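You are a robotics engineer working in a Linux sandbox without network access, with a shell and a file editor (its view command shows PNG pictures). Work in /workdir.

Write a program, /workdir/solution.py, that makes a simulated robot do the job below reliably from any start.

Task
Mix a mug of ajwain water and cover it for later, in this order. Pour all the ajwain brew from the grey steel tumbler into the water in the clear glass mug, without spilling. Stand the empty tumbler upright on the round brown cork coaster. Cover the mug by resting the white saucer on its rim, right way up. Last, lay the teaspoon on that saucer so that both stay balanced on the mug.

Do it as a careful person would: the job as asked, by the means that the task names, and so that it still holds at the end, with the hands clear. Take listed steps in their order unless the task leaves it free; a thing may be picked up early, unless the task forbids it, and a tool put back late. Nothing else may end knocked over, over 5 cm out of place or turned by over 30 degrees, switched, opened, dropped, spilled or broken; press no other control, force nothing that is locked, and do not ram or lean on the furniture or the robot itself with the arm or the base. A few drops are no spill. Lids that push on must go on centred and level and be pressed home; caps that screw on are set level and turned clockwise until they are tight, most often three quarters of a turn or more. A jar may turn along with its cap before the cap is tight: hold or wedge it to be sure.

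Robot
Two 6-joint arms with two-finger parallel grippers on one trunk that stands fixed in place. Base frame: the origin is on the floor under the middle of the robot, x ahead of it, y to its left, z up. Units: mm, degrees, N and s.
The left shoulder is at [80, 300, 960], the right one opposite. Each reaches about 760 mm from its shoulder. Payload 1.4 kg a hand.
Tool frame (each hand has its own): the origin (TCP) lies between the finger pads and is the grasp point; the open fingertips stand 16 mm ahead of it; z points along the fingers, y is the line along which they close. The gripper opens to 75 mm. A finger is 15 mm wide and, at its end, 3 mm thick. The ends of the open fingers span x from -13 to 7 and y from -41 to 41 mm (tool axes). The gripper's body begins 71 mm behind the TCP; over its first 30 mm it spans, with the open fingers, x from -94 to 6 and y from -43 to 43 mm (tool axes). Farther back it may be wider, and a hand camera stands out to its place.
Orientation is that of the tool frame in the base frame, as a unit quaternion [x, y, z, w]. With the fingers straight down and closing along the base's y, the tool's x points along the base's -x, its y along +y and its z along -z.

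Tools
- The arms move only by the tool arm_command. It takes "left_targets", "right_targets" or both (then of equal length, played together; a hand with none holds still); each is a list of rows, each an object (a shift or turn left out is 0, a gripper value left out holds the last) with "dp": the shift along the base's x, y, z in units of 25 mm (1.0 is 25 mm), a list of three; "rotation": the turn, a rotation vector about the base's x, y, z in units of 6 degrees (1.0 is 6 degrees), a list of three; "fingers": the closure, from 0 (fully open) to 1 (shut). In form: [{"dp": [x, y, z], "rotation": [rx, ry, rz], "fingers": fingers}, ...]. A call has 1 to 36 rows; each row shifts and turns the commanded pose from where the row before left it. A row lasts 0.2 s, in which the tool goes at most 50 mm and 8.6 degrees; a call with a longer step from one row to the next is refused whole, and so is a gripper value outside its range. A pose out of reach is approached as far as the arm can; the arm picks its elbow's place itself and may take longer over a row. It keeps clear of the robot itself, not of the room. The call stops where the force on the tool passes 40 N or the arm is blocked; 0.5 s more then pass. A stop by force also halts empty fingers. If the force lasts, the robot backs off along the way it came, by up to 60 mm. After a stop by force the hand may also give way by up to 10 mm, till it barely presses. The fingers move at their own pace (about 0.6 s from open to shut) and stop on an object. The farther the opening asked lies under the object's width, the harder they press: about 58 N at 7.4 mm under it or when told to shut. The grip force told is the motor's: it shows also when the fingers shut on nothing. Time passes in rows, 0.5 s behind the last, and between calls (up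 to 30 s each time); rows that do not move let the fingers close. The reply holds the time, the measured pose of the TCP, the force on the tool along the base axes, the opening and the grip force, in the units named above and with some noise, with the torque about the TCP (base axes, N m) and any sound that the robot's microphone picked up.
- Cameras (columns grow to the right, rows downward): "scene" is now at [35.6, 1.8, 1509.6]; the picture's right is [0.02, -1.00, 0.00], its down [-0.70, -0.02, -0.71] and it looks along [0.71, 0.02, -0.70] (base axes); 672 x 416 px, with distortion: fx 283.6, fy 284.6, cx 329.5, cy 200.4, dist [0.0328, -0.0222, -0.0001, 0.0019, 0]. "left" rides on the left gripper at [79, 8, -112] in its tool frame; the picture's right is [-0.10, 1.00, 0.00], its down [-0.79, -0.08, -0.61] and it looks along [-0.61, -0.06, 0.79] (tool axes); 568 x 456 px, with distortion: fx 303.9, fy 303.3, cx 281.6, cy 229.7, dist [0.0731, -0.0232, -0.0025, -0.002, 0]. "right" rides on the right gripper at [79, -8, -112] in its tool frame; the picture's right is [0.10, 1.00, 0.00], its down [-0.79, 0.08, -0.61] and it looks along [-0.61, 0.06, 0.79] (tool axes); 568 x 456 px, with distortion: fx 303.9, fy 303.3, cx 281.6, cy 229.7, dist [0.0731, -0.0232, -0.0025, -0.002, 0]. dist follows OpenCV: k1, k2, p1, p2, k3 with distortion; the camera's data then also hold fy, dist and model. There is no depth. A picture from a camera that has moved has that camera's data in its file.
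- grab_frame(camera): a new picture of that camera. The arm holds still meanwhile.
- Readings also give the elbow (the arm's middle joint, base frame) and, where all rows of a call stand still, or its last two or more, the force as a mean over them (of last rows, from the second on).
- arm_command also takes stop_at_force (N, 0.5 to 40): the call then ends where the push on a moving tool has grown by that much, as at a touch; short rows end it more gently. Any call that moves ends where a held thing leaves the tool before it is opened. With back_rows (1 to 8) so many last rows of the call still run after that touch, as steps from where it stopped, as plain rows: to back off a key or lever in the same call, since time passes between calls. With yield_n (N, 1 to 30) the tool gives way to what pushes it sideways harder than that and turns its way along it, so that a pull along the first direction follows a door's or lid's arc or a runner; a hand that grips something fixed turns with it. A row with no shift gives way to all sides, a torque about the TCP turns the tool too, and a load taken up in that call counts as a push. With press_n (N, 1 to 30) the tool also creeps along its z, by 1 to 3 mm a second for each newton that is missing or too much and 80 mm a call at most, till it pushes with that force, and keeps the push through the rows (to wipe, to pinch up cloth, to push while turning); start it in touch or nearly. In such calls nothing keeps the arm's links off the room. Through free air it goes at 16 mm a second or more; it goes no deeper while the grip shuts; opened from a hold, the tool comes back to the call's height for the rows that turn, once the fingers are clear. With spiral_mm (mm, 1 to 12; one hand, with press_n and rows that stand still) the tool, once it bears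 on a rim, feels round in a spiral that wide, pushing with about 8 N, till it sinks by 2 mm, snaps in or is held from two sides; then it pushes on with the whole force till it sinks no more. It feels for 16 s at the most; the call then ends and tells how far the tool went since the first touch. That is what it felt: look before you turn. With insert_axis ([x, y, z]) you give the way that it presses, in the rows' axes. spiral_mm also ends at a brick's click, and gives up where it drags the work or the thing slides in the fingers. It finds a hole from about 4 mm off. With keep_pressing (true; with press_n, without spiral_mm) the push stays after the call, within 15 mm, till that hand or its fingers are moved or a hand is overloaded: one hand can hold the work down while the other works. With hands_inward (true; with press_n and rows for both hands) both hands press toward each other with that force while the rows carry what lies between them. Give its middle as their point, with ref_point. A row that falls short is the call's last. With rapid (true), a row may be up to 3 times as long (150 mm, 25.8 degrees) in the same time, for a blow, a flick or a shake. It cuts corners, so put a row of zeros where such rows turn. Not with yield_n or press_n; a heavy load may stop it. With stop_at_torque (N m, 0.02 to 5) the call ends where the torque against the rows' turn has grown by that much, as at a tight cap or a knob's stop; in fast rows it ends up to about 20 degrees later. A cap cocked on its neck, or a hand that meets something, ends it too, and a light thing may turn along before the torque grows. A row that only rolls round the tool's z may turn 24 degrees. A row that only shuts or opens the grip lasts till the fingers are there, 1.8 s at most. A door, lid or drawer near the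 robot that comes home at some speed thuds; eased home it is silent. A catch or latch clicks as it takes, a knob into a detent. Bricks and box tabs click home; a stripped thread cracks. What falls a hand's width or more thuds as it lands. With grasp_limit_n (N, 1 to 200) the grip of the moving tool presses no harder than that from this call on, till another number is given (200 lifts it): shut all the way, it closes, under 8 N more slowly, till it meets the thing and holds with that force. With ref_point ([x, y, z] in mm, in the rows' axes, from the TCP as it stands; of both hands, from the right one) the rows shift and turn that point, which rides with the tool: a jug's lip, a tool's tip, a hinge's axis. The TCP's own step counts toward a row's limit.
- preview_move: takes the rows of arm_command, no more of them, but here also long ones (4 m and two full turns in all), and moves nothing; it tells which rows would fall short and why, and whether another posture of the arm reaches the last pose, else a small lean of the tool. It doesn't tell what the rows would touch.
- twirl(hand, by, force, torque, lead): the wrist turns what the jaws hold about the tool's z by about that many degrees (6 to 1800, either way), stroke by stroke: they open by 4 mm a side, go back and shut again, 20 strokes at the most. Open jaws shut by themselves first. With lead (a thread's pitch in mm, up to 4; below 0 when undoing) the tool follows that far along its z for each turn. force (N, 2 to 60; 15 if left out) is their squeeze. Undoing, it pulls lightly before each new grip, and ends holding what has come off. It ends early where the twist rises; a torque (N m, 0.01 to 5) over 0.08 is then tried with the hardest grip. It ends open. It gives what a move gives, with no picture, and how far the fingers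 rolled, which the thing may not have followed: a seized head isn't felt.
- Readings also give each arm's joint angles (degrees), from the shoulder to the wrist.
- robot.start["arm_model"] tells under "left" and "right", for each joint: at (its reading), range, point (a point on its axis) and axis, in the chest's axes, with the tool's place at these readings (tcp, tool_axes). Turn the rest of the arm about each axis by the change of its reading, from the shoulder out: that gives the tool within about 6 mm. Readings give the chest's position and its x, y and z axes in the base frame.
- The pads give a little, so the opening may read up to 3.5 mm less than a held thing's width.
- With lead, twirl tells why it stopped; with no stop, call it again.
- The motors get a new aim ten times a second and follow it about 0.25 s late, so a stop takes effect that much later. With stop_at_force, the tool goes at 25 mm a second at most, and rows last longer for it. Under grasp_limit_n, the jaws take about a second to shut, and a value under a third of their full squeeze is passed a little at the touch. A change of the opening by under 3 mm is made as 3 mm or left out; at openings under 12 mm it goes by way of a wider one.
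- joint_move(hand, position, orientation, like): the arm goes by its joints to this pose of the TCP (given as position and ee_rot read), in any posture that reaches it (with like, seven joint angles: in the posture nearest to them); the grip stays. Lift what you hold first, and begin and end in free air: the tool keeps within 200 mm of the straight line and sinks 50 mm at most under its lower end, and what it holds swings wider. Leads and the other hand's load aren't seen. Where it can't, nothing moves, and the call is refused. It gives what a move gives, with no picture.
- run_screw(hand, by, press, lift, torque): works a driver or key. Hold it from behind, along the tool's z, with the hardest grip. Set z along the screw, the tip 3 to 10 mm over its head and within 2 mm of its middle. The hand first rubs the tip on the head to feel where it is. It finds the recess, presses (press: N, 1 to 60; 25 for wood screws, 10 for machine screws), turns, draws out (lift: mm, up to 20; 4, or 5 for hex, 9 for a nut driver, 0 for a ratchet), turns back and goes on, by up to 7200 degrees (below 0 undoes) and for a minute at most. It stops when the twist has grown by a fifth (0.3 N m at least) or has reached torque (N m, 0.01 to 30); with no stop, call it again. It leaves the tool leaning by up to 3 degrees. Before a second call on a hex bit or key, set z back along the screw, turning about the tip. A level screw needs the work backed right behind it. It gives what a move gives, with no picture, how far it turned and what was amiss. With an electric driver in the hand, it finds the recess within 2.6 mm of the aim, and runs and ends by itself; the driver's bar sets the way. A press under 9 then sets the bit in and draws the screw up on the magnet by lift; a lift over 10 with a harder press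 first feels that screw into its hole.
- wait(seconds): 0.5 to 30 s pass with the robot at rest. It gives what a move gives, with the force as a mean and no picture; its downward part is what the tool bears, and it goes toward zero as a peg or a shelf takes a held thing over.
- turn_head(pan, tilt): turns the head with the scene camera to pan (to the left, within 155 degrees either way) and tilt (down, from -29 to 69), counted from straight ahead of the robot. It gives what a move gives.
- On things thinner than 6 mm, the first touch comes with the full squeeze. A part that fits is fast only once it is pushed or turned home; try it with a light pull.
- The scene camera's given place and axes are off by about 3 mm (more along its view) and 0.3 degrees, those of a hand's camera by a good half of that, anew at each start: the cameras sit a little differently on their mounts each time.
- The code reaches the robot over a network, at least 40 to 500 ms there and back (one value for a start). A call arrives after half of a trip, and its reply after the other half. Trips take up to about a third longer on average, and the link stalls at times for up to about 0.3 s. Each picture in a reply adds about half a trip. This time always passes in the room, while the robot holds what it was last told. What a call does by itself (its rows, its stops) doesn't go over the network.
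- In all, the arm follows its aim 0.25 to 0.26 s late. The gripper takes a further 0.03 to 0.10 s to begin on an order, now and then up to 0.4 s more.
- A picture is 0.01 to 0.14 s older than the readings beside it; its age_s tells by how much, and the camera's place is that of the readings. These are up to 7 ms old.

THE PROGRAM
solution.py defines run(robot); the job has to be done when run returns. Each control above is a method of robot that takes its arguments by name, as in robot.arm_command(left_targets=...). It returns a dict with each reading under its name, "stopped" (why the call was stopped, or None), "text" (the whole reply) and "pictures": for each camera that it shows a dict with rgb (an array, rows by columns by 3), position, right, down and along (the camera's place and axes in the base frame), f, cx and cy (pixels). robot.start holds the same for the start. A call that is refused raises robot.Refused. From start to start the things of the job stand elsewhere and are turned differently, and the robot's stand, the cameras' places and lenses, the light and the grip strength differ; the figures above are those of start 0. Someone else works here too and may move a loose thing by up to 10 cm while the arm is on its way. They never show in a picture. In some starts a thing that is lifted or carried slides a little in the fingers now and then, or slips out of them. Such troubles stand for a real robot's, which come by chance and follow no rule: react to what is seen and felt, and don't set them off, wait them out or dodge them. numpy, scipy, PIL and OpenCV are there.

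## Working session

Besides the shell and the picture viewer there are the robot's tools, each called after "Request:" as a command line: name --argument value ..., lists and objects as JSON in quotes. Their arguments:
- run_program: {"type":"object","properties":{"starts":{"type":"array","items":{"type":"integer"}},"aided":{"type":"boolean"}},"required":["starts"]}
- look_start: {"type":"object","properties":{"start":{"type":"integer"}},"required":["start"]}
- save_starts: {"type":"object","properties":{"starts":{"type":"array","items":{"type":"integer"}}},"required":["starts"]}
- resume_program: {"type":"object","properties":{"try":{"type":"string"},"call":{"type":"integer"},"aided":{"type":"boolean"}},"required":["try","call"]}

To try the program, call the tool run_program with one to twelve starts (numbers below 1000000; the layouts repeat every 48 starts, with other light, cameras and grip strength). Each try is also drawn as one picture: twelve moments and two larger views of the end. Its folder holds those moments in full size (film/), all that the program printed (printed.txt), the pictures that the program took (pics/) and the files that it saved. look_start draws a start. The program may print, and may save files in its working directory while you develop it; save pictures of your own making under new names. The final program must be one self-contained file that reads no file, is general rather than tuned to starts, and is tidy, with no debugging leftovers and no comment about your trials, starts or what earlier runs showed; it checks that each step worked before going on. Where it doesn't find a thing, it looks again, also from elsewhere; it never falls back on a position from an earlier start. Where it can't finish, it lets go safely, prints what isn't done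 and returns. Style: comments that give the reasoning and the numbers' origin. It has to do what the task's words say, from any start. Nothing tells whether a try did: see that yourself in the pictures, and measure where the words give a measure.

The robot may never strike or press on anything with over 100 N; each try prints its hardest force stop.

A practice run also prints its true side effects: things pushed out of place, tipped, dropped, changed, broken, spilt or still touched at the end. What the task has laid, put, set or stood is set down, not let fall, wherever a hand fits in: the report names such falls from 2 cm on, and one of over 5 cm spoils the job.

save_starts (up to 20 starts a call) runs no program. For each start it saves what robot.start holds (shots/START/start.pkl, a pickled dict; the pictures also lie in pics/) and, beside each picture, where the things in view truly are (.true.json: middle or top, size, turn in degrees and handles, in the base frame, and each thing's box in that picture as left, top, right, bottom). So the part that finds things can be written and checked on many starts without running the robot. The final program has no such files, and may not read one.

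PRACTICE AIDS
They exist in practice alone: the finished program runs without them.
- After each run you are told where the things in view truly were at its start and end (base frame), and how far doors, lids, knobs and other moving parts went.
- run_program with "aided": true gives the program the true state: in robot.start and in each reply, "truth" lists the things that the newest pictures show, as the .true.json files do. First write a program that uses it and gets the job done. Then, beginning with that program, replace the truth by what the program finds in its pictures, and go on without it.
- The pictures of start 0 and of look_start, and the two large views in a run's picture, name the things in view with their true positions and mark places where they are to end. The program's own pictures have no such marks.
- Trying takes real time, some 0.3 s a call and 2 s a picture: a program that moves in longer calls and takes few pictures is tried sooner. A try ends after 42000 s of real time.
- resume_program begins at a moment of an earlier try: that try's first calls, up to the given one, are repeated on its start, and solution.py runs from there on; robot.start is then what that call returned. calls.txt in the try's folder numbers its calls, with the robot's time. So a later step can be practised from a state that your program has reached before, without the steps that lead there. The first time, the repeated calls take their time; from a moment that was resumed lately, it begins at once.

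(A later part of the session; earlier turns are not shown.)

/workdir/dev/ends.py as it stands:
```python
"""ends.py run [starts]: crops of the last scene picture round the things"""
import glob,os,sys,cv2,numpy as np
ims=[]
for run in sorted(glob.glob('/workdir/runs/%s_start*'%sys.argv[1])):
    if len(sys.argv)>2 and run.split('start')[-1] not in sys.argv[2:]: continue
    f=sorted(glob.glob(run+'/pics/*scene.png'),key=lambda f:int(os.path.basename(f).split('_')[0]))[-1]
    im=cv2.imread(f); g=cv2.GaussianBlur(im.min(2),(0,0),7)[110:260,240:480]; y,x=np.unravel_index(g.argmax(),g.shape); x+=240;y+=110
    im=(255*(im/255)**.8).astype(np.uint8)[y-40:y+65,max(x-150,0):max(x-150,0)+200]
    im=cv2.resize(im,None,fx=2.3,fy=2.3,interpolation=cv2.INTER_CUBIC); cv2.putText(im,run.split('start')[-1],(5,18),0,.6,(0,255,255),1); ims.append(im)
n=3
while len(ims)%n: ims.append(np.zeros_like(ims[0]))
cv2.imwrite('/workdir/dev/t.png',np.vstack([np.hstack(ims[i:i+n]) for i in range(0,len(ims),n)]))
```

View /workdir/dev/t.png

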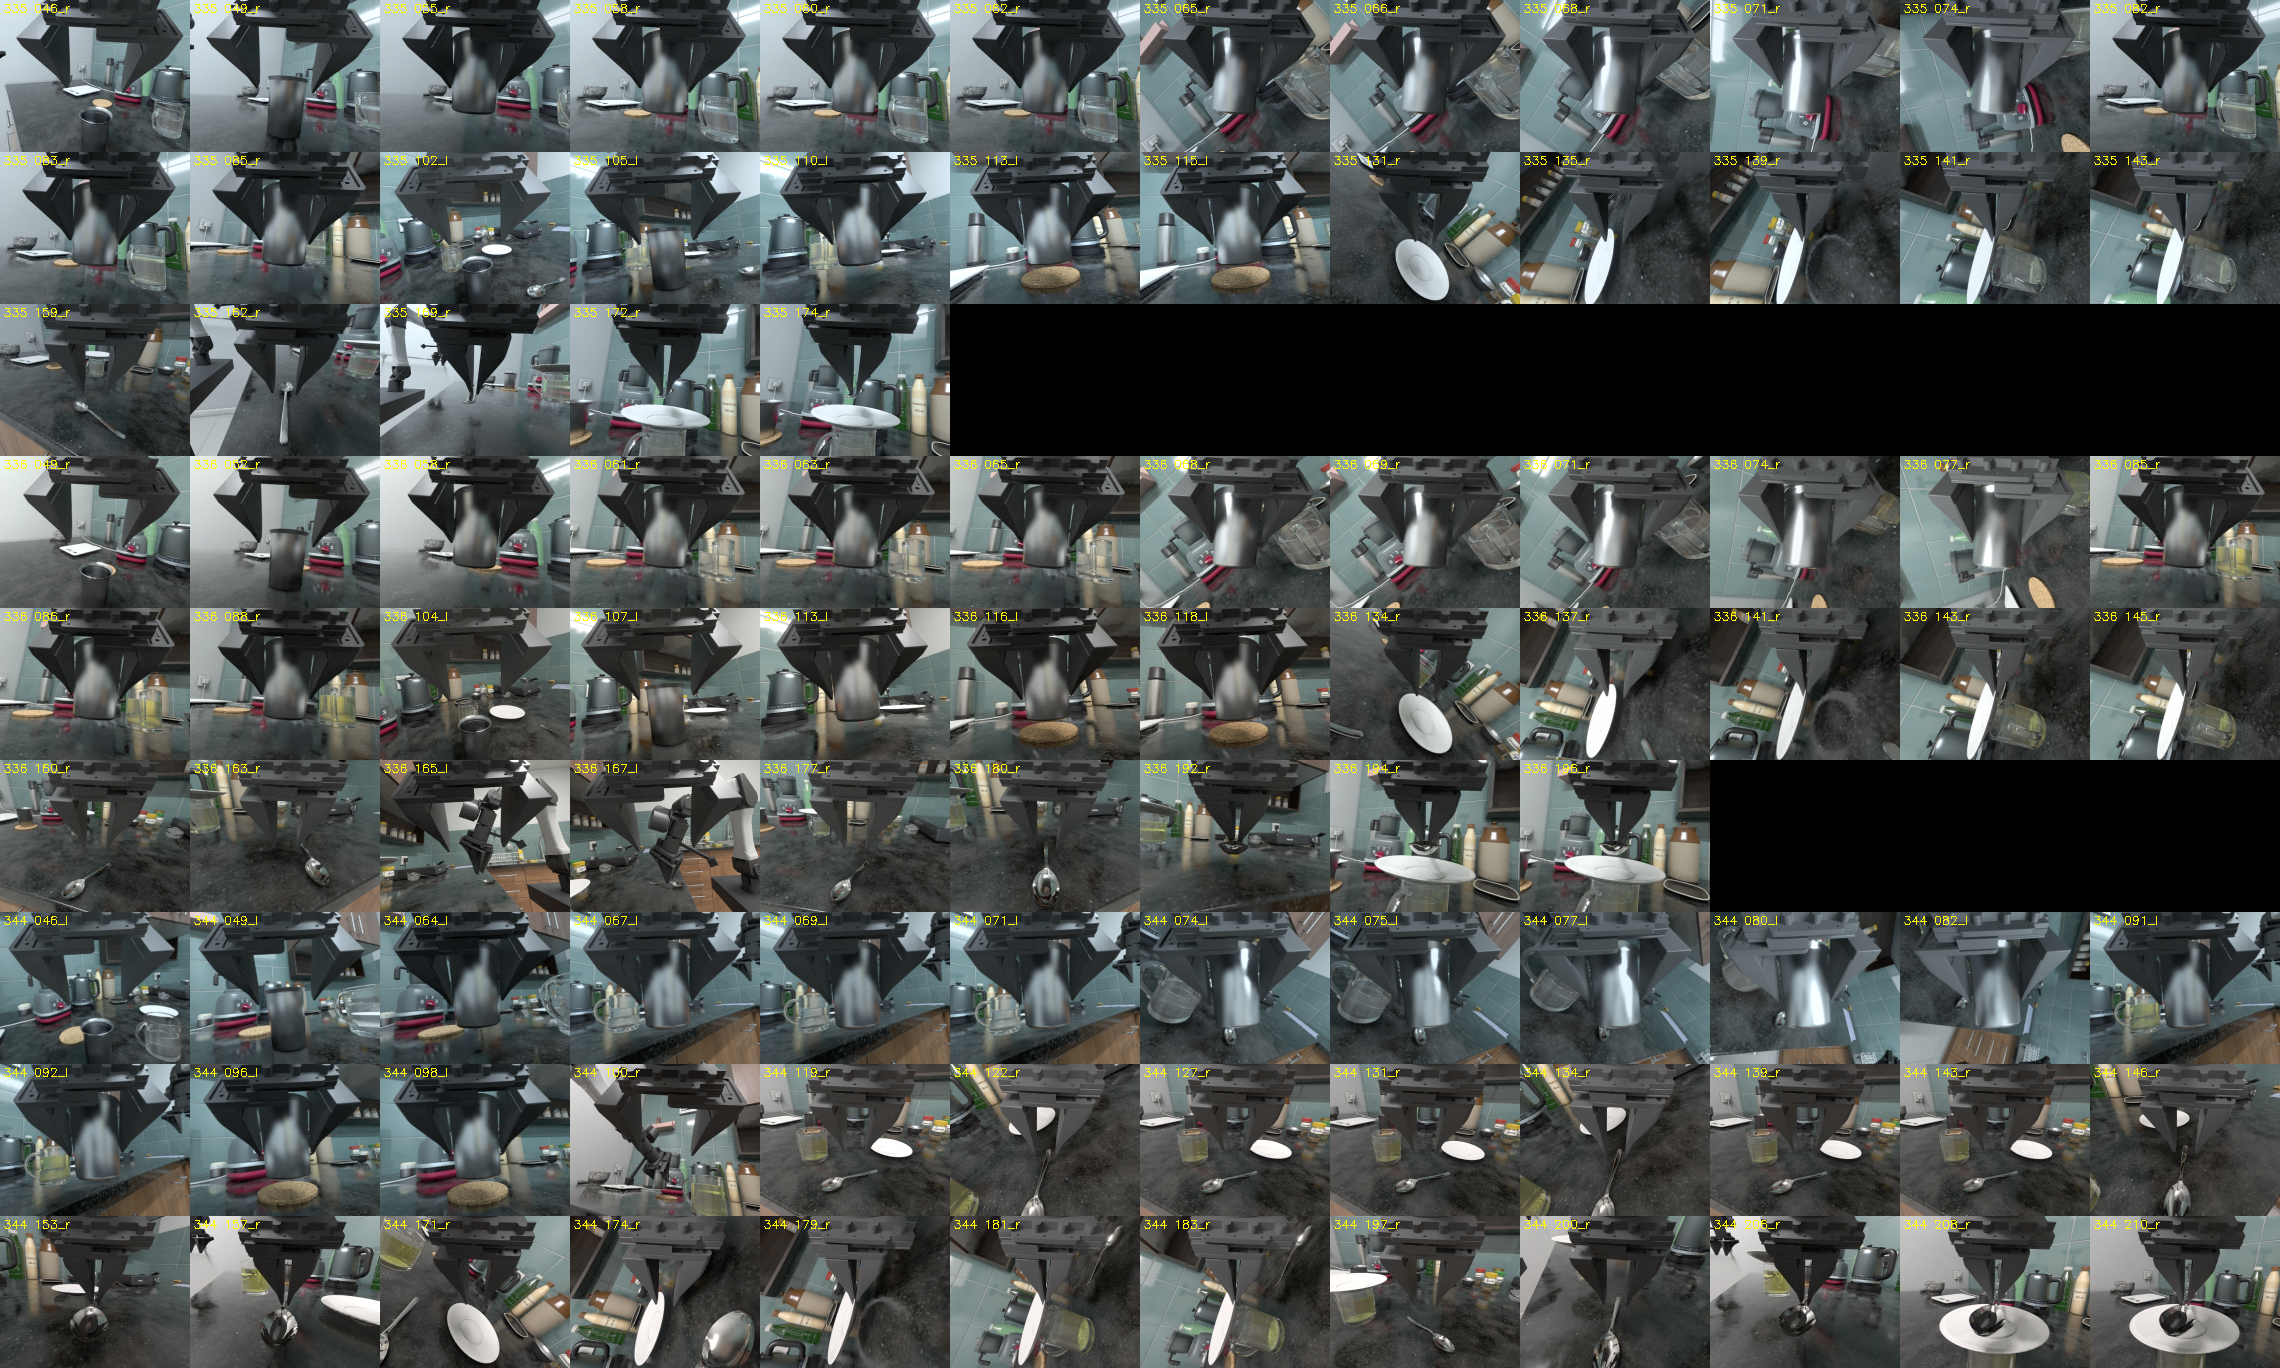

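Request:
run_program --starts '[346,347,348,349,350,352,353,354,355,356,357,358]'

```text
start 346: the program ran to its end; ended at 330 s after 148 calls; force stops 0; side effects: none; picture: runs/056_start346/film.png
truly, at the start (base frame, mm): steel tumbler middle [526.0, 229.0, 957.0], turned 97.0 degrees; glass mug middle [563.0, -86.0, 955.0], turned 116.0 degrees; coaster middle [551.0, 88.0, 913.0], turned 31.0 degrees; saucer middle [547.0, -300.0, 920.0], turned -4.0 degrees; rim of the glass mug top [570.0, -99.0, 1000.0], turned -76.0 degrees; teaspoon middle [417.0, -65.0, 918.0], turned -96.0 degrees; kitchen scale tare button middle [628.0, 409.0, 929.0], slid to -0.0 (shut 0.0, open 2.0)
truly, at the end (base frame, mm): steel tumbler middle [554.0, 87.0, 963.0], turned 79.0 degrees; glass mug middle [565.0, -86.0, 955.0], turned 115.0 degrees; coaster middle [551.0, 88.0, 913.0], turned 31.0 degrees; saucer middle [570.0, -101.0, 1008.0], turned 18.0 degrees; rim of the glass mug top [571.0, -100.0, 1000.0], turned -77.0 degrees; teaspoon middle [563.0, -94.0, 1021.0], turned -39.0 degrees; kitchen scale tare button middle [628.0, 409.0, 929.0], slid to -0.0 (shut 0.0, open 2.0)
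truly, parts that move: kitchen scale tare button slides from 0 (shut) to 2 (open) mm: -0 at the start, -0 to -0 on the way, -0 at the end; grinder dial turns from 0 (shut) to 144 (open) degrees: 0 at the start, 0 to 0 on the way, 0 at the end; kettle switch turns from 0 (shut) to 14 (open) degrees: 0 at the start, 0 to 0 on the way, 0 at the end; kettle lid turns from 0 (shut) to 82 (open) degrees: -0 at the start, -0 to -0 on the way, -0 at the end; top drawer slides from 0 (shut) to 475 (open) mm: 0 at the start, 0 to 0 on the way, 0 at the end; right counter cupboard door turns from 0 (shut) to 108 (open) degrees: 0 at the start, 0 to 0 on the way, 0 at the end; narrow unit drawer slides from 0 (shut) to 475 (open) mm: 0 at the start, 0 to 0 on the way, 0 at the end; left counter cupboard door turns from 0 (shut) to 108 (open) degrees: 0 at the start, 0 to 0 on the way, 0 at the end
Done.

start 347: the program ran to its end; ended at 357 s after 146 calls; force stops 0; side effects: none; picture: runs/056_start347/film.png
truly, at the start (base frame, mm): steel tumbler middle [628.0, 278.0, 957.0], turned -34.0 degrees; glass mug middle [612.0, 4.0, 955.0], turned 7.0 degrees; coaster middle [732.0, 142.0, 913.0], turned -121.0 degrees; saucer middle [590.0, -201.0, 920.0], turned 105.0 degrees; rim of the glass mug top [597.0, 2.0, 1000.0], turned 175.0 degrees; teaspoon middle [479.0, 53.0, 918.0], turned -49.0 degrees; right counter cupboard door middle [424.0, -259.0, 511.0], turned to 0.0 degrees (shut 0.0, open 108.0); kitchen scale tare button middle [678.0, 459.0, 929.0], slid to -0.0 (shut 0.0, open 2.0); left counter cupboard door middle [424.0, 139.0, 511.0], turned to 0.0 degrees (shut 0.0, open 108.0)
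truly, at the end (base frame, mm): steel tumbler middle [733.0, 144.0, 963.0], turned -52.0 degrees; glass mug middle [612.0, 4.0, 955.0], turned 7.0 degrees; coaster middle [732.0, 142.0, 913.0], turned -121.0 degrees; saucer middle [596.0, 2.0, 1008.0], turned 123.0 degrees; rim of the glass mug top [597.0, 2.0, 1000.0], turned 175.0 degrees; teaspoon middle [576.0, 11.0, 1020.0], turned -31.0 degrees
truly, parts that move: right counter cupboard door turns from 0 (shut) to 108 (open) degrees: 0 at the start, 0 to 0 on the way, 0 at the end; kitchen scale tare button slides from 0 (shut) to 2 (open) mm: -0 at the start, -0 to -0 on the way, -0 at the end; left counter cupboard door turns from 0 (shut) to 108 (open) degrees: 0 at the start, 0 to 0 on the way, 0 at the end; grinder dial turns from 0 (shut) to 144 (open) degrees: 0 at the start, 0 to 0 on the way, 0 at the end; kettle switch turns from 0 (shut) to 14 (open) degrees: 0 at the start, 0 to 0 on the way, 0 at the end; kettle lid turns from 0 (shut) to 82 (open) degrees: -0 at the start, -0 to -0 on the way, -0 at the end; top drawer slides from 0 (shut) to 475 (open) mm: 0 at the start, 0 to 0 on the way, 0 at the end; narrow unit drawer slides from 0 (shut) to 475 (open) mm: 0 at the start, 0 to 0 on the way, 0 at the end
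Done.

start 348: the program ran to its end; ended at 376 s after 147 calls; force stops 0; side effects: none; picture: runs/056_start348/film.png
truly, at the start (base frame, mm): steel tumbler middle [571.0, 237.0, 957.0], turned 32.0 degrees; glass mug middle [582.0, -33.0, 955.0], turned -89.0 degrees; coaster middle [634.0, 99.0, 913.0], turned -165.0 degrees; saucer middle [652.0, -299.0, 920.0], turned 77.0 degrees; rim of the glass mug top [582.0, -18.0, 1000.0], turned 79.0 degrees; teaspoon middle [388.0, -44.0, 918.0], turned -95.0 degrees; kitchen scale tare button middle [628.0, 409.0, 929.0], slid to -0.0 (shut 0.0, open 2.0); top drawer middle [572.0, 590.0, 779.0], slid to 0.0 (shut 0.0, open 475.0)
truly, at the end (base frame, mm): steel tumbler middle [636.0, 100.0, 963.0], turned -17.0 degrees; glass mug middle [582.0, -33.0, 955.0], turned -89.0 degrees; coaster middle [634.0, 99.0, 913.0], turned -165.0 degrees; saucer middle [583.0, -18.0, 1008.0], turned 109.0 degrees; rim of the glass mug top [582.0, -18.0, 1000.0], turned 79.0 degrees; teaspoon middle [593.0, -13.0, 1021.0], turned -150.0 degrees; kitchen scale tare button middle [628.0, 409.0, 929.0], slid to -0.0 (shut 0.0, open 2.0)
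truly, parts that move: kitchen scale tare button slides from 0 (shut) to 2 (open) mm: -0 at the start, -0 to -0 on the way, -0 at the end; top drawer slides from 0 (shut) to 475 (open) mm: 0 at the start, 0 to 0 on the way, 0 at the end; grinder dial turns from 0 (shut) to 144 (open) degrees: 0 at the start, 0 to 0 on the way, 0 at the end; kettle switch turns from 0 (shut) to 14 (open) degrees: 0 at the start, 0 to 0 on the way, 0 at the end; kettle lid turns from 0 (shut) to 82 (open) degrees: -0 at the start, -0 to -0 on the way, -0 at the end; narrow unit drawer slides from 0 (shut) to 475 (open) mm: 0 at the start, 0 to 0 on the way, 0 at the end; left counter cupboard door turns from 0 (shut) to 108 (open) degrees: 0 at the start, 0 to 0 on the way, 0 at the end
Done.

start 349: the program ran to its end; ended at 320 s after 148 calls; force stops 0; side effects: none; picture: runs/056_start349/film.png
truly, at the start (base frame, mm): steel tumbler middle [508.0, 99.0, 957.0], turned -74.0 degrees; glass mug middle [691.0, -51.0, 955.0], turned 124.0 degrees; coaster middle [659.0, 129.0, 913.0], turned 40.0 degrees; saucer middle [621.0, -229.0, 920.0], turned 155.0 degrees; rim of the glass mug top [699.0, -63.0, 1000.0], turned -68.0 degrees; teaspoon middle [415.0, -85.0, 918.0], turned 129.0 degrees; kitchen scale tare button middle [628.0, 409.0, 929.0], slid to -0.0 (shut 0.0, open 2.0)
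truly, at the end (base frame, mm): steel tumbler middle [652.0, 126.0, 963.0], turned -67.0 degrees; glass mug middle [691.0, -51.0, 955.0], turned 124.0 degrees; coaster middle [659.0, 129.0, 913.0], turned 40.0 degrees; saucer middle [699.0, -62.0, 1008.0], turned 168.0 degrees; rim of the glass mug top [699.0, -63.0, 1000.0], turned -68.0 degrees; teaspoon middle [710.0, -59.0, 1021.0], turned -160.0 degrees; kitchen scale tare button middle [628.0, 409.0, 929.0], slid to -0.0 (shut 0.0, open 2.0)
truly, parts that move: kitchen scale tare button slides from 0 (shut) to 2 (open) mm: -0 at the start, -0 to -0 on the way, -0 at the end; grinder dial turns from 0 (shut) to 144 (open) degrees: 0 at the start, 0 to 0 on the way, 0 at the end; kettle switch turns from 0 (shut) to 14 (open) degrees: 0 at the start, 0 to 0 on the way, 0 at the end; top drawer slides from 0 (shut) to 475 (open) mm: 0 at the start, 0 to 0 on the way, 0 at the end; kettle lid turns from 0 (shut) to 82 (open) degrees: -0 at the start, -0 to -0 on the way, -0 at the end; narrow unit drawer slides from 0 (shut) to 475 (open) mm: 0 at the start, 0 to 0 on the way, 0 at the end
Done.

start 350: the program ran to its end; ended at 419 s after 164 calls; force stops 0; side effects: none; picture: runs/056_start350/film.png
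truly, at the start (base frame, mm): steel tumbler middle [495.0, 154.0, 957.0], turned 86.0 degrees; glass mug middle [686.0, -100.0, 955.0], turned 80.0 degrees; coaster middle [749.0, 44.0, 913.0], turned -95.0 degrees; saucer middle [633.0, -284.0, 920.0], turned -90.0 degrees; rim of the glass mug top [683.0, -115.0, 1000.0], turned -112.0 degrees; teaspoon middle [487.0, -316.0, 918.0], turned -128.0 degrees; kitchen scale tare button middle [678.0, 359.0, 929.0], slid to -0.0 (shut 0.0, open 2.0); right counter cupboard door middle [424.0, -359.0, 511.0], turned to 0.0 degrees (shut 0.0, open 108.0); top drawer middle [622.0, 540.0, 779.0], slid to 0.0 (shut 0.0, open 475.0)
truly, at the end (base frame, mm): steel tumbler middle [737.0, 50.0, 963.0], turned 128.0 degrees; glass mug middle [686.0, -100.0, 955.0], turned 80.0 degrees; coaster middle [749.0, 44.0, 913.0], turned -95.0 degrees; saucer middle [685.0, -114.0, 1008.0], turned -115.0 degrees; rim of the glass mug top [683.0, -115.0, 1000.0], turned -112.0 degrees; teaspoon middle [687.0, -113.0, 1022.0], turned -164.0 degrees
truly, parts that move: kitchen scale tare button slides from 0 (shut) to 2 (open) mm: -0 at the start, -0 to -0 on the way, -0 at the end; right counter cupboard door turns from 0 (shut) to 108 (open) degrees: 0 at the start, 0 to 0 on the way, 0 at the end; top drawer slides from 0 (shut) to 475 (open) mm: 0 at the start, 0 to 0 on the way, 0 at the end; grinder dial turns from 0 (shut) to 144 (open) degrees: 0 at the start, 0 to 0 on the way, 0 at the end; kettle switch turns from 0 (shut) to 14 (open) degrees: 0 at the start, 0 to 0 on the way, 0 at the end; kettle lid turns from 0 (shut) to 82 (open) degrees: -0 at the start, -0 to -0 on the way, -0 at the end; left counter cupboard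 door turns from 0 (shut) to 108 (open) degrees: 0 at the start, 0 to 0 on the way, 0 at the end; second drawer slides from 0 (shut) to 475 (open) mm: 0 at the start, 0 to 0 on the way, 0 at the end
Done.

start 352: the program ran to its end; ended at 406 s after 173 calls; force stops 0; side effects: none; picture: runs/056_start352/film.png
truly, at the start (base frame, mm): steel tumbler middle [539.0, 118.0, 957.0], turned 167.0 degrees; glass mug middle [526.0, -127.0, 955.0], turned -99.0 degrees; coaster middle [682.0, 97.0, 913.0], turned -140.0 degrees; saucer middle [609.0, -292.0, 920.0], turned 79.0 degrees; rim of the glass mug top [528.0, -112.0, 1000.0], turned 69.0 degrees; teaspoon middle [393.0, -98.0, 918.0], turned 83.0 degrees; kitchen scale tare button middle [628.0, 309.0, 929.0], slid to -0.0 (shut 0.0, open 2.0); top drawer middle [572.0, 490.0, 779.0], slid to 0.0 (shut 0.0, open 475.0); kitchen scale middle [710.0, 370.0, 919.0], turned -86.0 degrees
truly, at the end (base frame, mm): steel tumbler middle [682.0, 100.0, 963.0], turned 170.0 degrees; glass mug middle [526.0, -127.0, 955.0], turned -99.0 degrees; coaster middle [682.0, 97.0, 913.0], turned -140.0 degrees; saucer middle [526.0, -112.0, 1008.0], turned 88.0 degrees; rim of the glass mug top [528.0, -112.0, 1000.0], turned 69.0 degrees; teaspoon middle [539.0, -106.0, 1021.0], turned -158.0 degrees; top drawer middle [572.0, 490.0, 779.0], slid to 0.0 (shut 0.0, open 475.0)
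truly, parts that move: kitchen scale tare button slides from 0 (shut) to 2 (open) mm: -0 at the start, -0 to -0 on the way, -0 at the end; top drawer slides from 0 (shut) to 475 (open) mm: 0 at the start, 0 to 0 on the way, 0 at the end; grinder dial turns from 0 (shut) to 144 (open) degrees: 0 at the start, 0 to 0 on the way, 0 at the end; kettle switch turns from 0 (shut) to 14 (open) degrees: 0 at the start, 0 to 0 on the way, 0 at the end; kettle lid turns from 0 (shut) to 82 (open) degrees: -0 at the start, -0 to -0 on the way, -0 at the end; timer dial turns from 0 (shut) to 355 (open) degrees: 0 at the start, 0 to 0 on the way, 0 at the end; second drawer slides from 0 (shut) to 475 (open) mm: 0 at the start, 0 to 0 on the way, 0 at the end; left counter cupboard door turns from 0 (shut) to 108 (open) degrees: 0 at the start, 0 to 0 on the way, 0 at the end
Done.

start 353: the program ran to its end; ended at 391 s after 157 calls; force stops 0; side effects: none; picture: runs/056_start353/film.png
truly, at the start (base frame, mm): steel tumbler middle [408.0, 132.0, 957.0], turned -158.0 degrees; glass mug middle [506.0, -51.0, 955.0], turned -83.0 degrees; coaster middle [616.0, 118.0, 913.0], turned 67.0 degrees; saucer middle [674.0, -176.0, 920.0], turned -136.0 degrees; rim of the glass mug top [504.0, -36.0, 1000.0], turned 85.0 degrees; teaspoon middle [398.0, -105.0, 918.0], turned -98.0 degrees; kitchen scale tare button middle [628.0, 409.0, 929.0], slid to -0.0 (shut 0.0, open 2.0)
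truly, at the end (base frame, mm): steel tumbler middle [619.0, 116.0, 963.0], turned -155.0 degrees; glass mug middle [506.0, -51.0, 955.0], turned -83.0 degrees; coaster middle [616.0, 118.0, 913.0], turned 67.0 degrees; saucer middle [505.0, -36.0, 1008.0], turned -126.0 degrees; rim of the glass mug top [504.0, -36.0, 1000.0], turned 85.0 degrees; teaspoon middle [510.0, -33.0, 1022.0], turned -148.0 degrees; kitchen scale tare button middle [628.0, 409.0, 929.0], slid to -0.0 (shut 0.0, open 2.0); top drawer middle [572.0, 590.0, 779.0], slid to 0.0 (shut 0.0, open 475.0)
truly, parts that move: kitchen scale tare button slides from 0 (shut) to 2 (open) mm: -0 at the start, -0 to -0 on the way, -0 at the end; grinder dial turns from 0 (shut) to 144 (open) degrees: 0 at the start, 0 to 0 on the way, 0 at the end; top drawer slides from 0 (shut) to 475 (open) mm: 0 at the start, 0 to 0 on the way, 0 at the end; kettle switch turns from 0 (shut) to 14 (open) degrees: 0 at the start, 0 to 0 on the way, 0 at the end; kettle lid turns from 0 (shut) to 82 (open) degrees: -0 at the start, -0 to -0 on the way, -0 at the end; left counter cupboard door turns from 0 (shut) to 108 (open) degrees: 0 at the start, 0 to 0 on the way, 0 at the end; right counter cupboard door turns from 0 (shut) to 108 (open) degrees: 0 at the start, 0 to 0 on the way, 0 at the end
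Done.

start 354: the program ran to its end; ended at 339 s after 142 calls; force stops 0; side effects: none; picture: runs/056_start354/film.png
truly, at the start (base frame, mm): steel tumbler middle [485.0, 174.0, 957.0], turned -50.0 degrees; glass mug middle [648.0, -30.0, 955.0], turned 168.0 degrees; coaster middle [642.0, 198.0, 913.0], turned -28.0 degrees; saucer middle [642.0, -253.0, 920.0], turned -142.0 degrees; rim of the glass mug top [663.0, -33.0, 1000.0], turned -24.0 degrees; teaspoon middle [426.0, -253.0, 918.0], turned 131.0 degrees; kitchen scale tare button middle [628.0, 409.0, 929.0], slid to -0.0 (shut 0.0, open 2.0)
truly, at the end (base frame, mm): steel tumbler middle [641.0, 198.0, 963.0], turned -48.0 degrees; glass mug middle [648.0, -30.0, 955.0], turned 168.0 degrees; coaster middle [642.0, 198.0, 913.0], turned -28.0 degrees; saucer middle [663.0, -33.0, 1008.0], turned -102.0 degrees; rim of the glass mug top [663.0, -33.0, 1000.0], turned -24.0 degrees; teaspoon middle [661.0, -34.0, 1023.0], turned -156.0 degrees; kitchen scale tare button middle [628.0, 409.0, 929.0], slid to -0.0 (shut 0.0, open 2.0)
truly, parts that move: kitchen scale tare button slides from 0 (shut) to 2 (open) mm: -0 at the start, -0 to -0 on the way, -0 at the end; grinder dial turns from 0 (shut) to 144 (open) degrees: 0 at the start, 0 to 0 on the way, 0 at the end; kettle switch turns from 0 (shut) to 14 (open) degrees: 0 at the start, 0 to 0 on the way, 0 at the end; top drawer slides from 0 (shut) to 475 (open) mm: 0 at the start, 0 to 0 on the way, 0 at the end; kettle lid turns from 0 (shut) to 82 (open) degrees: -0 at the start, -0 to -0 on the way, -0 at the end; timer dial turns from 0 (shut) to 355 (open) degrees: 0 at the start, 0 to 0 on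 the way, 0 at the end; narrow unit drawer slides from 0 (shut) to 475 (open) mm: 0 at the start, 0 to 0 on the way, 0 at the end; right counter cupboard door turns from 0 (shut) to 108 (open) degrees: 0 at the start, 0 to 0 on the way, 0 at the end
Done.

start 355: the program ran to its end; ended at 406 s after 179 calls; force stops 0; side effects: none; picture: runs/056_start355/film.png
truly, at the start (base frame, mm): steel tumbler middle [548.0, 288.0, 957.0], turned -180.0 degrees; glass mug middle [712.0, 0.0, 955.0], turned 46.0 degrees; coaster middle [695.0, 268.0, 913.0], turned 176.0 degrees; saucer middle [680.0, -207.0, 920.0], turned -31.0 degrees; rim of the glass mug top [702.0, -11.0, 1000.0], turned -146.0 degrees; teaspoon middle [466.0, -21.0, 918.0], turned -10.0 degrees; right counter cupboard door middle [424.0, -259.0, 511.0], turned to 0.0 degrees (shut 0.0, open 108.0); left counter cupboard door middle [424.0, 139.0, 511.0], turned to 0.0 degrees (shut 0.0, open 108.0)
truly, at the end (base frame, mm): steel tumbler middle [696.0, 269.0, 963.0], turned 143.0 degrees; glass mug middle [712.0, 0.0, 955.0], turned 46.0 degrees; coaster middle [695.0, 268.0, 913.0], turned 176.0 degrees; saucer middle [703.0, -10.0, 1008.0], turned -13.0 degrees; rim of the glass mug top [702.0, -11.0, 1000.0], turned -146.0 degrees; teaspoon middle [677.0, 4.0, 1018.0], turned -26.0 degrees
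truly, parts that move: right counter cupboard door turns from 0 (shut) to 108 (open) degrees: 0 at the start, 0 to 0 on the way, 0 at the end; left counter cupboard door turns from 0 (shut) to 108 (open) degrees: 0 at the start, 0 to 0 on the way, 0 at the end; kitchen scale tare button slides from 0 (shut) to 2 (open) mm: -0 at the start, -0 to -0 on the way, -0 at the end; grinder dial turns from 0 (shut) to 144 (open) degrees: 0 at the start, 0 to 0 on the way, 0 at the end; kettle switch turns from 0 (shut) to 14 (open) degrees: 0 at the start, 0 to 0 on the way, 0 at the end; kettle lid turns from 0 (shut) to 82 (open) degrees: -0 at the start, -0 to -0 on the way, -0 at the end; top drawer slides from 0 (shut) to 475 (open) mm: 0 at the start, 0 to 0 on the way, 0 at the end; timer dial turns from 0 (shut) to 355 (open) degrees: 0 at the start, 0 to 0 on the way, 0 at the end
Done.

start 356: the program ran to its end; ended at 578 s after 229 calls; force stops 0; side effects: none; picture: runs/056_start356/film.png
truly, at the start (base frame, mm): steel tumbler middle [458.0, 147.0, 957.0], turned -58.0 degrees; glass mug middle [605.0, -111.0, 955.0], turned -87.0 degrees; coaster middle [628.0, 167.0, 913.0], turned 93.0 degrees; saucer middle [564.0, -374.0, 920.0], turned -82.0 degrees; rim of the glass mug top [604.0, -96.0, 1000.0], turned 81.0 degrees; teaspoon middle [470.0, -122.0, 918.0], turned -170.0 degrees; kitchen scale tare button middle [678.0, 359.0, 929.0], slid to -0.0 (shut 0.0, open 2.0); right counter cupboard door middle [424.0, -359.0, 511.0], turned to 0.0 degrees (shut 0.0, open 108.0); top drawer middle [622.0, 540.0, 779.0], slid to 0.0 (shut 0.0, open 475.0)
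truly, at the end (base frame, mm): steel tumbler middle [633.0, 168.0, 963.0], turned -82.0 degrees; glass mug middle [605.0, -111.0, 955.0], turned -87.0 degrees; coaster middle [628.0, 167.0, 913.0], turned 92.0 degrees; saucer middle [603.0, -98.0, 1008.0], turned -51.0 degrees; rim of the glass mug top [604.0, -96.0, 1000.0], turned 81.0 degrees; teaspoon middle [600.0, -99.0, 1023.0], turned -160.0 degrees
truly, parts that move: kitchen scale tare button slides from 0 (shut) to 2 (open) mm: -0 at the start, -0 to -0 on the way, -0 at the end; right counter cupboard door turns from 0 (shut) to 108 (open) degrees: 0 at the start, 0 to 0 on the way, 0 at the end; top drawer slides from 0 (shut) to 475 (open) mm: 0 at the start, 0 to 0 on the way, 0 at the end; grinder dial turns from 0 (shut) to 144 (open) degrees: 0 at the start, 0 to 0 on the way, 0 at the end; kettle switch turns from 0 (shut) to 14 (open) degrees: 0 at the start, 0 to 0 on the way, 0 at the end; kettle lid turns from 0 (shut) to 82 (open) degrees: -0 at the start, -0 to -0 on the way, -0 at the end; left counter cupboard door turns from 0 (shut) to 108 (open) degrees: 0 at the start, 0 to 0 on the way, 0 at the end; narrow unit drawer slides from 0 (shut) to 475 (open) mm: 0 at the start, 0 to 0 on the way, 0 at the end
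Trouble: the teaspoon slipped out of the fingers.
Trouble: the teaspoon slipped out of the fingers.
Done.

start 357: the program ran to its end; ended at 366 s after 164 calls; force stops 0; side effects: none; picture: runs/056_start357/film.png
truly, at the start (base frame, mm): steel tumbler middle [514.0, 425.0, 957.0], turned -56.0 degrees; glass mug middle [598.0, 124.0, 955.0], turned -144.0 degrees; coaster middle [691.0, 276.0, 913.0], turned 21.0 degrees; saucer middle [627.0, -94.0, 920.0], turned -96.0 degrees; rim of the glass mug top [610.0, 133.0, 1000.0], turned 24.0 degrees; teaspoon middle [467.0, 104.0, 918.0], turned -75.0 degrees; narrow unit drawer middle [574.0, -510.0, 781.0], slid to 0.0 (shut 0.0, open 475.0); kitchen scale tare button middle [628.0, 609.0, 929.0], slid to -0.0 (shut 0.0, open 2.0)
truly, at the end (base frame, mm): steel tumbler middle [693.0, 274.0, 963.0], turned -77.0 degrees; glass mug middle [598.0, 124.0, 955.0], turned -144.0 degrees; coaster middle [691.0, 276.0, 913.0], turned 21.0 degrees; saucer middle [610.0, 136.0, 1008.0], turned -90.0 degrees; rim of the glass mug top [610.0, 133.0, 1000.0], turned 24.0 degrees; teaspoon middle [597.0, 140.0, 1021.0], turned -17.0 degrees; kitchen scale tare button middle [628.0, 609.0, 929.0], slid to -0.0 (shut 0.0, open 2.0); narrow unit drawer middle [574.0, -510.0, 781.0], slid to 0.0 (shut 0.0, open 475.0)
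truly, parts that move: narrow unit drawer slides from 0 (shut) to 475 (open) mm: 0 at the start, 0 to 0 on the way, 0 at the end; kitchen scale tare button slides from 0 (shut) to 2 (open) mm: -0 at the start, -0 to -0 on the way, -0 at the end; grinder dial turns from 0 (shut) to 144 (open) degrees: 0 at the start, 0 to 0 on the way, 0 at the end; kettle switch turns from 0 (shut) to 14 (open) degrees: 0 at the start, 0 to 0 on the way, 0 at the end; kettle lid turns from 0 (shut) to 82 (open) degrees: -0 at the start, -0 to -0 on the way, -0 at the end; induction plate heat dial turns from 210 (shut) to 0 (open) degrees: 210 at the start, 210 to 210 on the way, 210 at the end; top drawer slides from 0 (shut) to 475 (open) mm: 0 at the start, 0 to 0 on the way, 0 at the end; right counter cupboard door turns from 0 (shut) to 108 (open) degrees: 0 at the start, 0 to 0 on the way, 0 at the end
Trouble: the saucer slipped out of the fingers.
Done.

start 358: the program ran to its end; ended at 559 s after 212 calls; force stops 0; side effects: none; picture: runs/056_start358/film.png
truly, at the start (base frame, mm): steel tumbler middle [471.0, 80.0, 957.0], turned -144.0 degrees; glass mug middle [758.0, -50.0, 955.0], turned 50.0 degrees; coaster middle [609.0, 133.0, 913.0], turned -137.0 degrees; saucer middle [690.0, -306.0, 920.0], turned -82.0 degrees; rim of the glass mug top [748.0, -61.0, 1000.0], turned -142.0 degrees; teaspoon middle [555.0, -112.0, 918.0], turned -82.0 degrees; right counter cupboard door middle [424.0, -309.0, 511.0], turned to 0.0 degrees (shut 0.0, open 108.0); top drawer middle [622.0, 590.0, 779.0], slid to 0.0 (shut 0.0, open 475.0); left counter cupboard door middle [424.0, 89.0, 511.0], turned to 0.0 degrees (shut 0.0, open 108.0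)
truly, at the end (base frame, mm): steel tumbler middle [608.0, 134.0, 963.0], turned -104.0 degrees; glass mug middle [758.0, -50.0, 955.0], turned 49.0 degrees; coaster middle [608.0, 132.0, 913.0], turned -137.0 degrees; saucer middle [752.0, -58.0, 1008.0], turned -61.0 degrees; rim of the glass mug top [748.0, -61.0, 1000.0], turned -143.0 degrees; teaspoon middle [719.0, -74.0, 1017.0], turned 18.0 degrees
truly, parts that move: right counter cupboard door turns from 0 (shut) to 108 (open) degrees: 0 at the start, 0 to 0 on the way, 0 at the end; top drawer slides from 0 (shut) to 475 (open) mm: 0 at the start, 0 to 0 on the way, 0 at the end; left counter cupboard door turns from 0 (shut) to 108 (open) degrees: 0 at the start, 0 to 0 on the way, 0 at the end; grinder dial turns from 0 (shut) to 144 (open) degrees: 0 at the start, 0 to 0 on the way, 0 at the end; kettle switch turns from 0 (shut) to 14 (open) degrees: 0 at the start, 0 to 0 on the way, 0 at the end; kettle lid turns from 0 (shut) to 82 (open) degrees: -0 at the start, -0 to -0 on the way, -0 at the end; narrow unit drawer slides from 0 (shut) to 475 (open) mm: 0 at the start, 0 to 0 on the way, 0 at the end; kitchen scale tare button slides from 0 (shut) to 2 (open) mm: -0 at the start, -0 to -0 on the way, -0 at the end
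Trouble: the teaspoon slipped out of the fingers.
Done.
```

```bash
cd /workdir/dev; python ends.py 056; cd ..; grep -H Trouble runs/056_start*/printed.txt; for d in runs/056_start*; do cmp -s $d/solution.py solution.py || echo differs $d; done; grep -c "_Proxy\|# DEV" solution.py
```

```text
runs/056_start356/printed.txt:Trouble: the teaspoon slipped out of the fingers.
runs/056_start356/printed.txt:Trouble: the teaspoon slipped out of the fingers.
runs/056_start357/printed.txt:Trouble: the saucer slipped out of the fingers.
runs/056_start358/printed.txt:Trouble: the teaspoon slipped out of the fingers.
0
```

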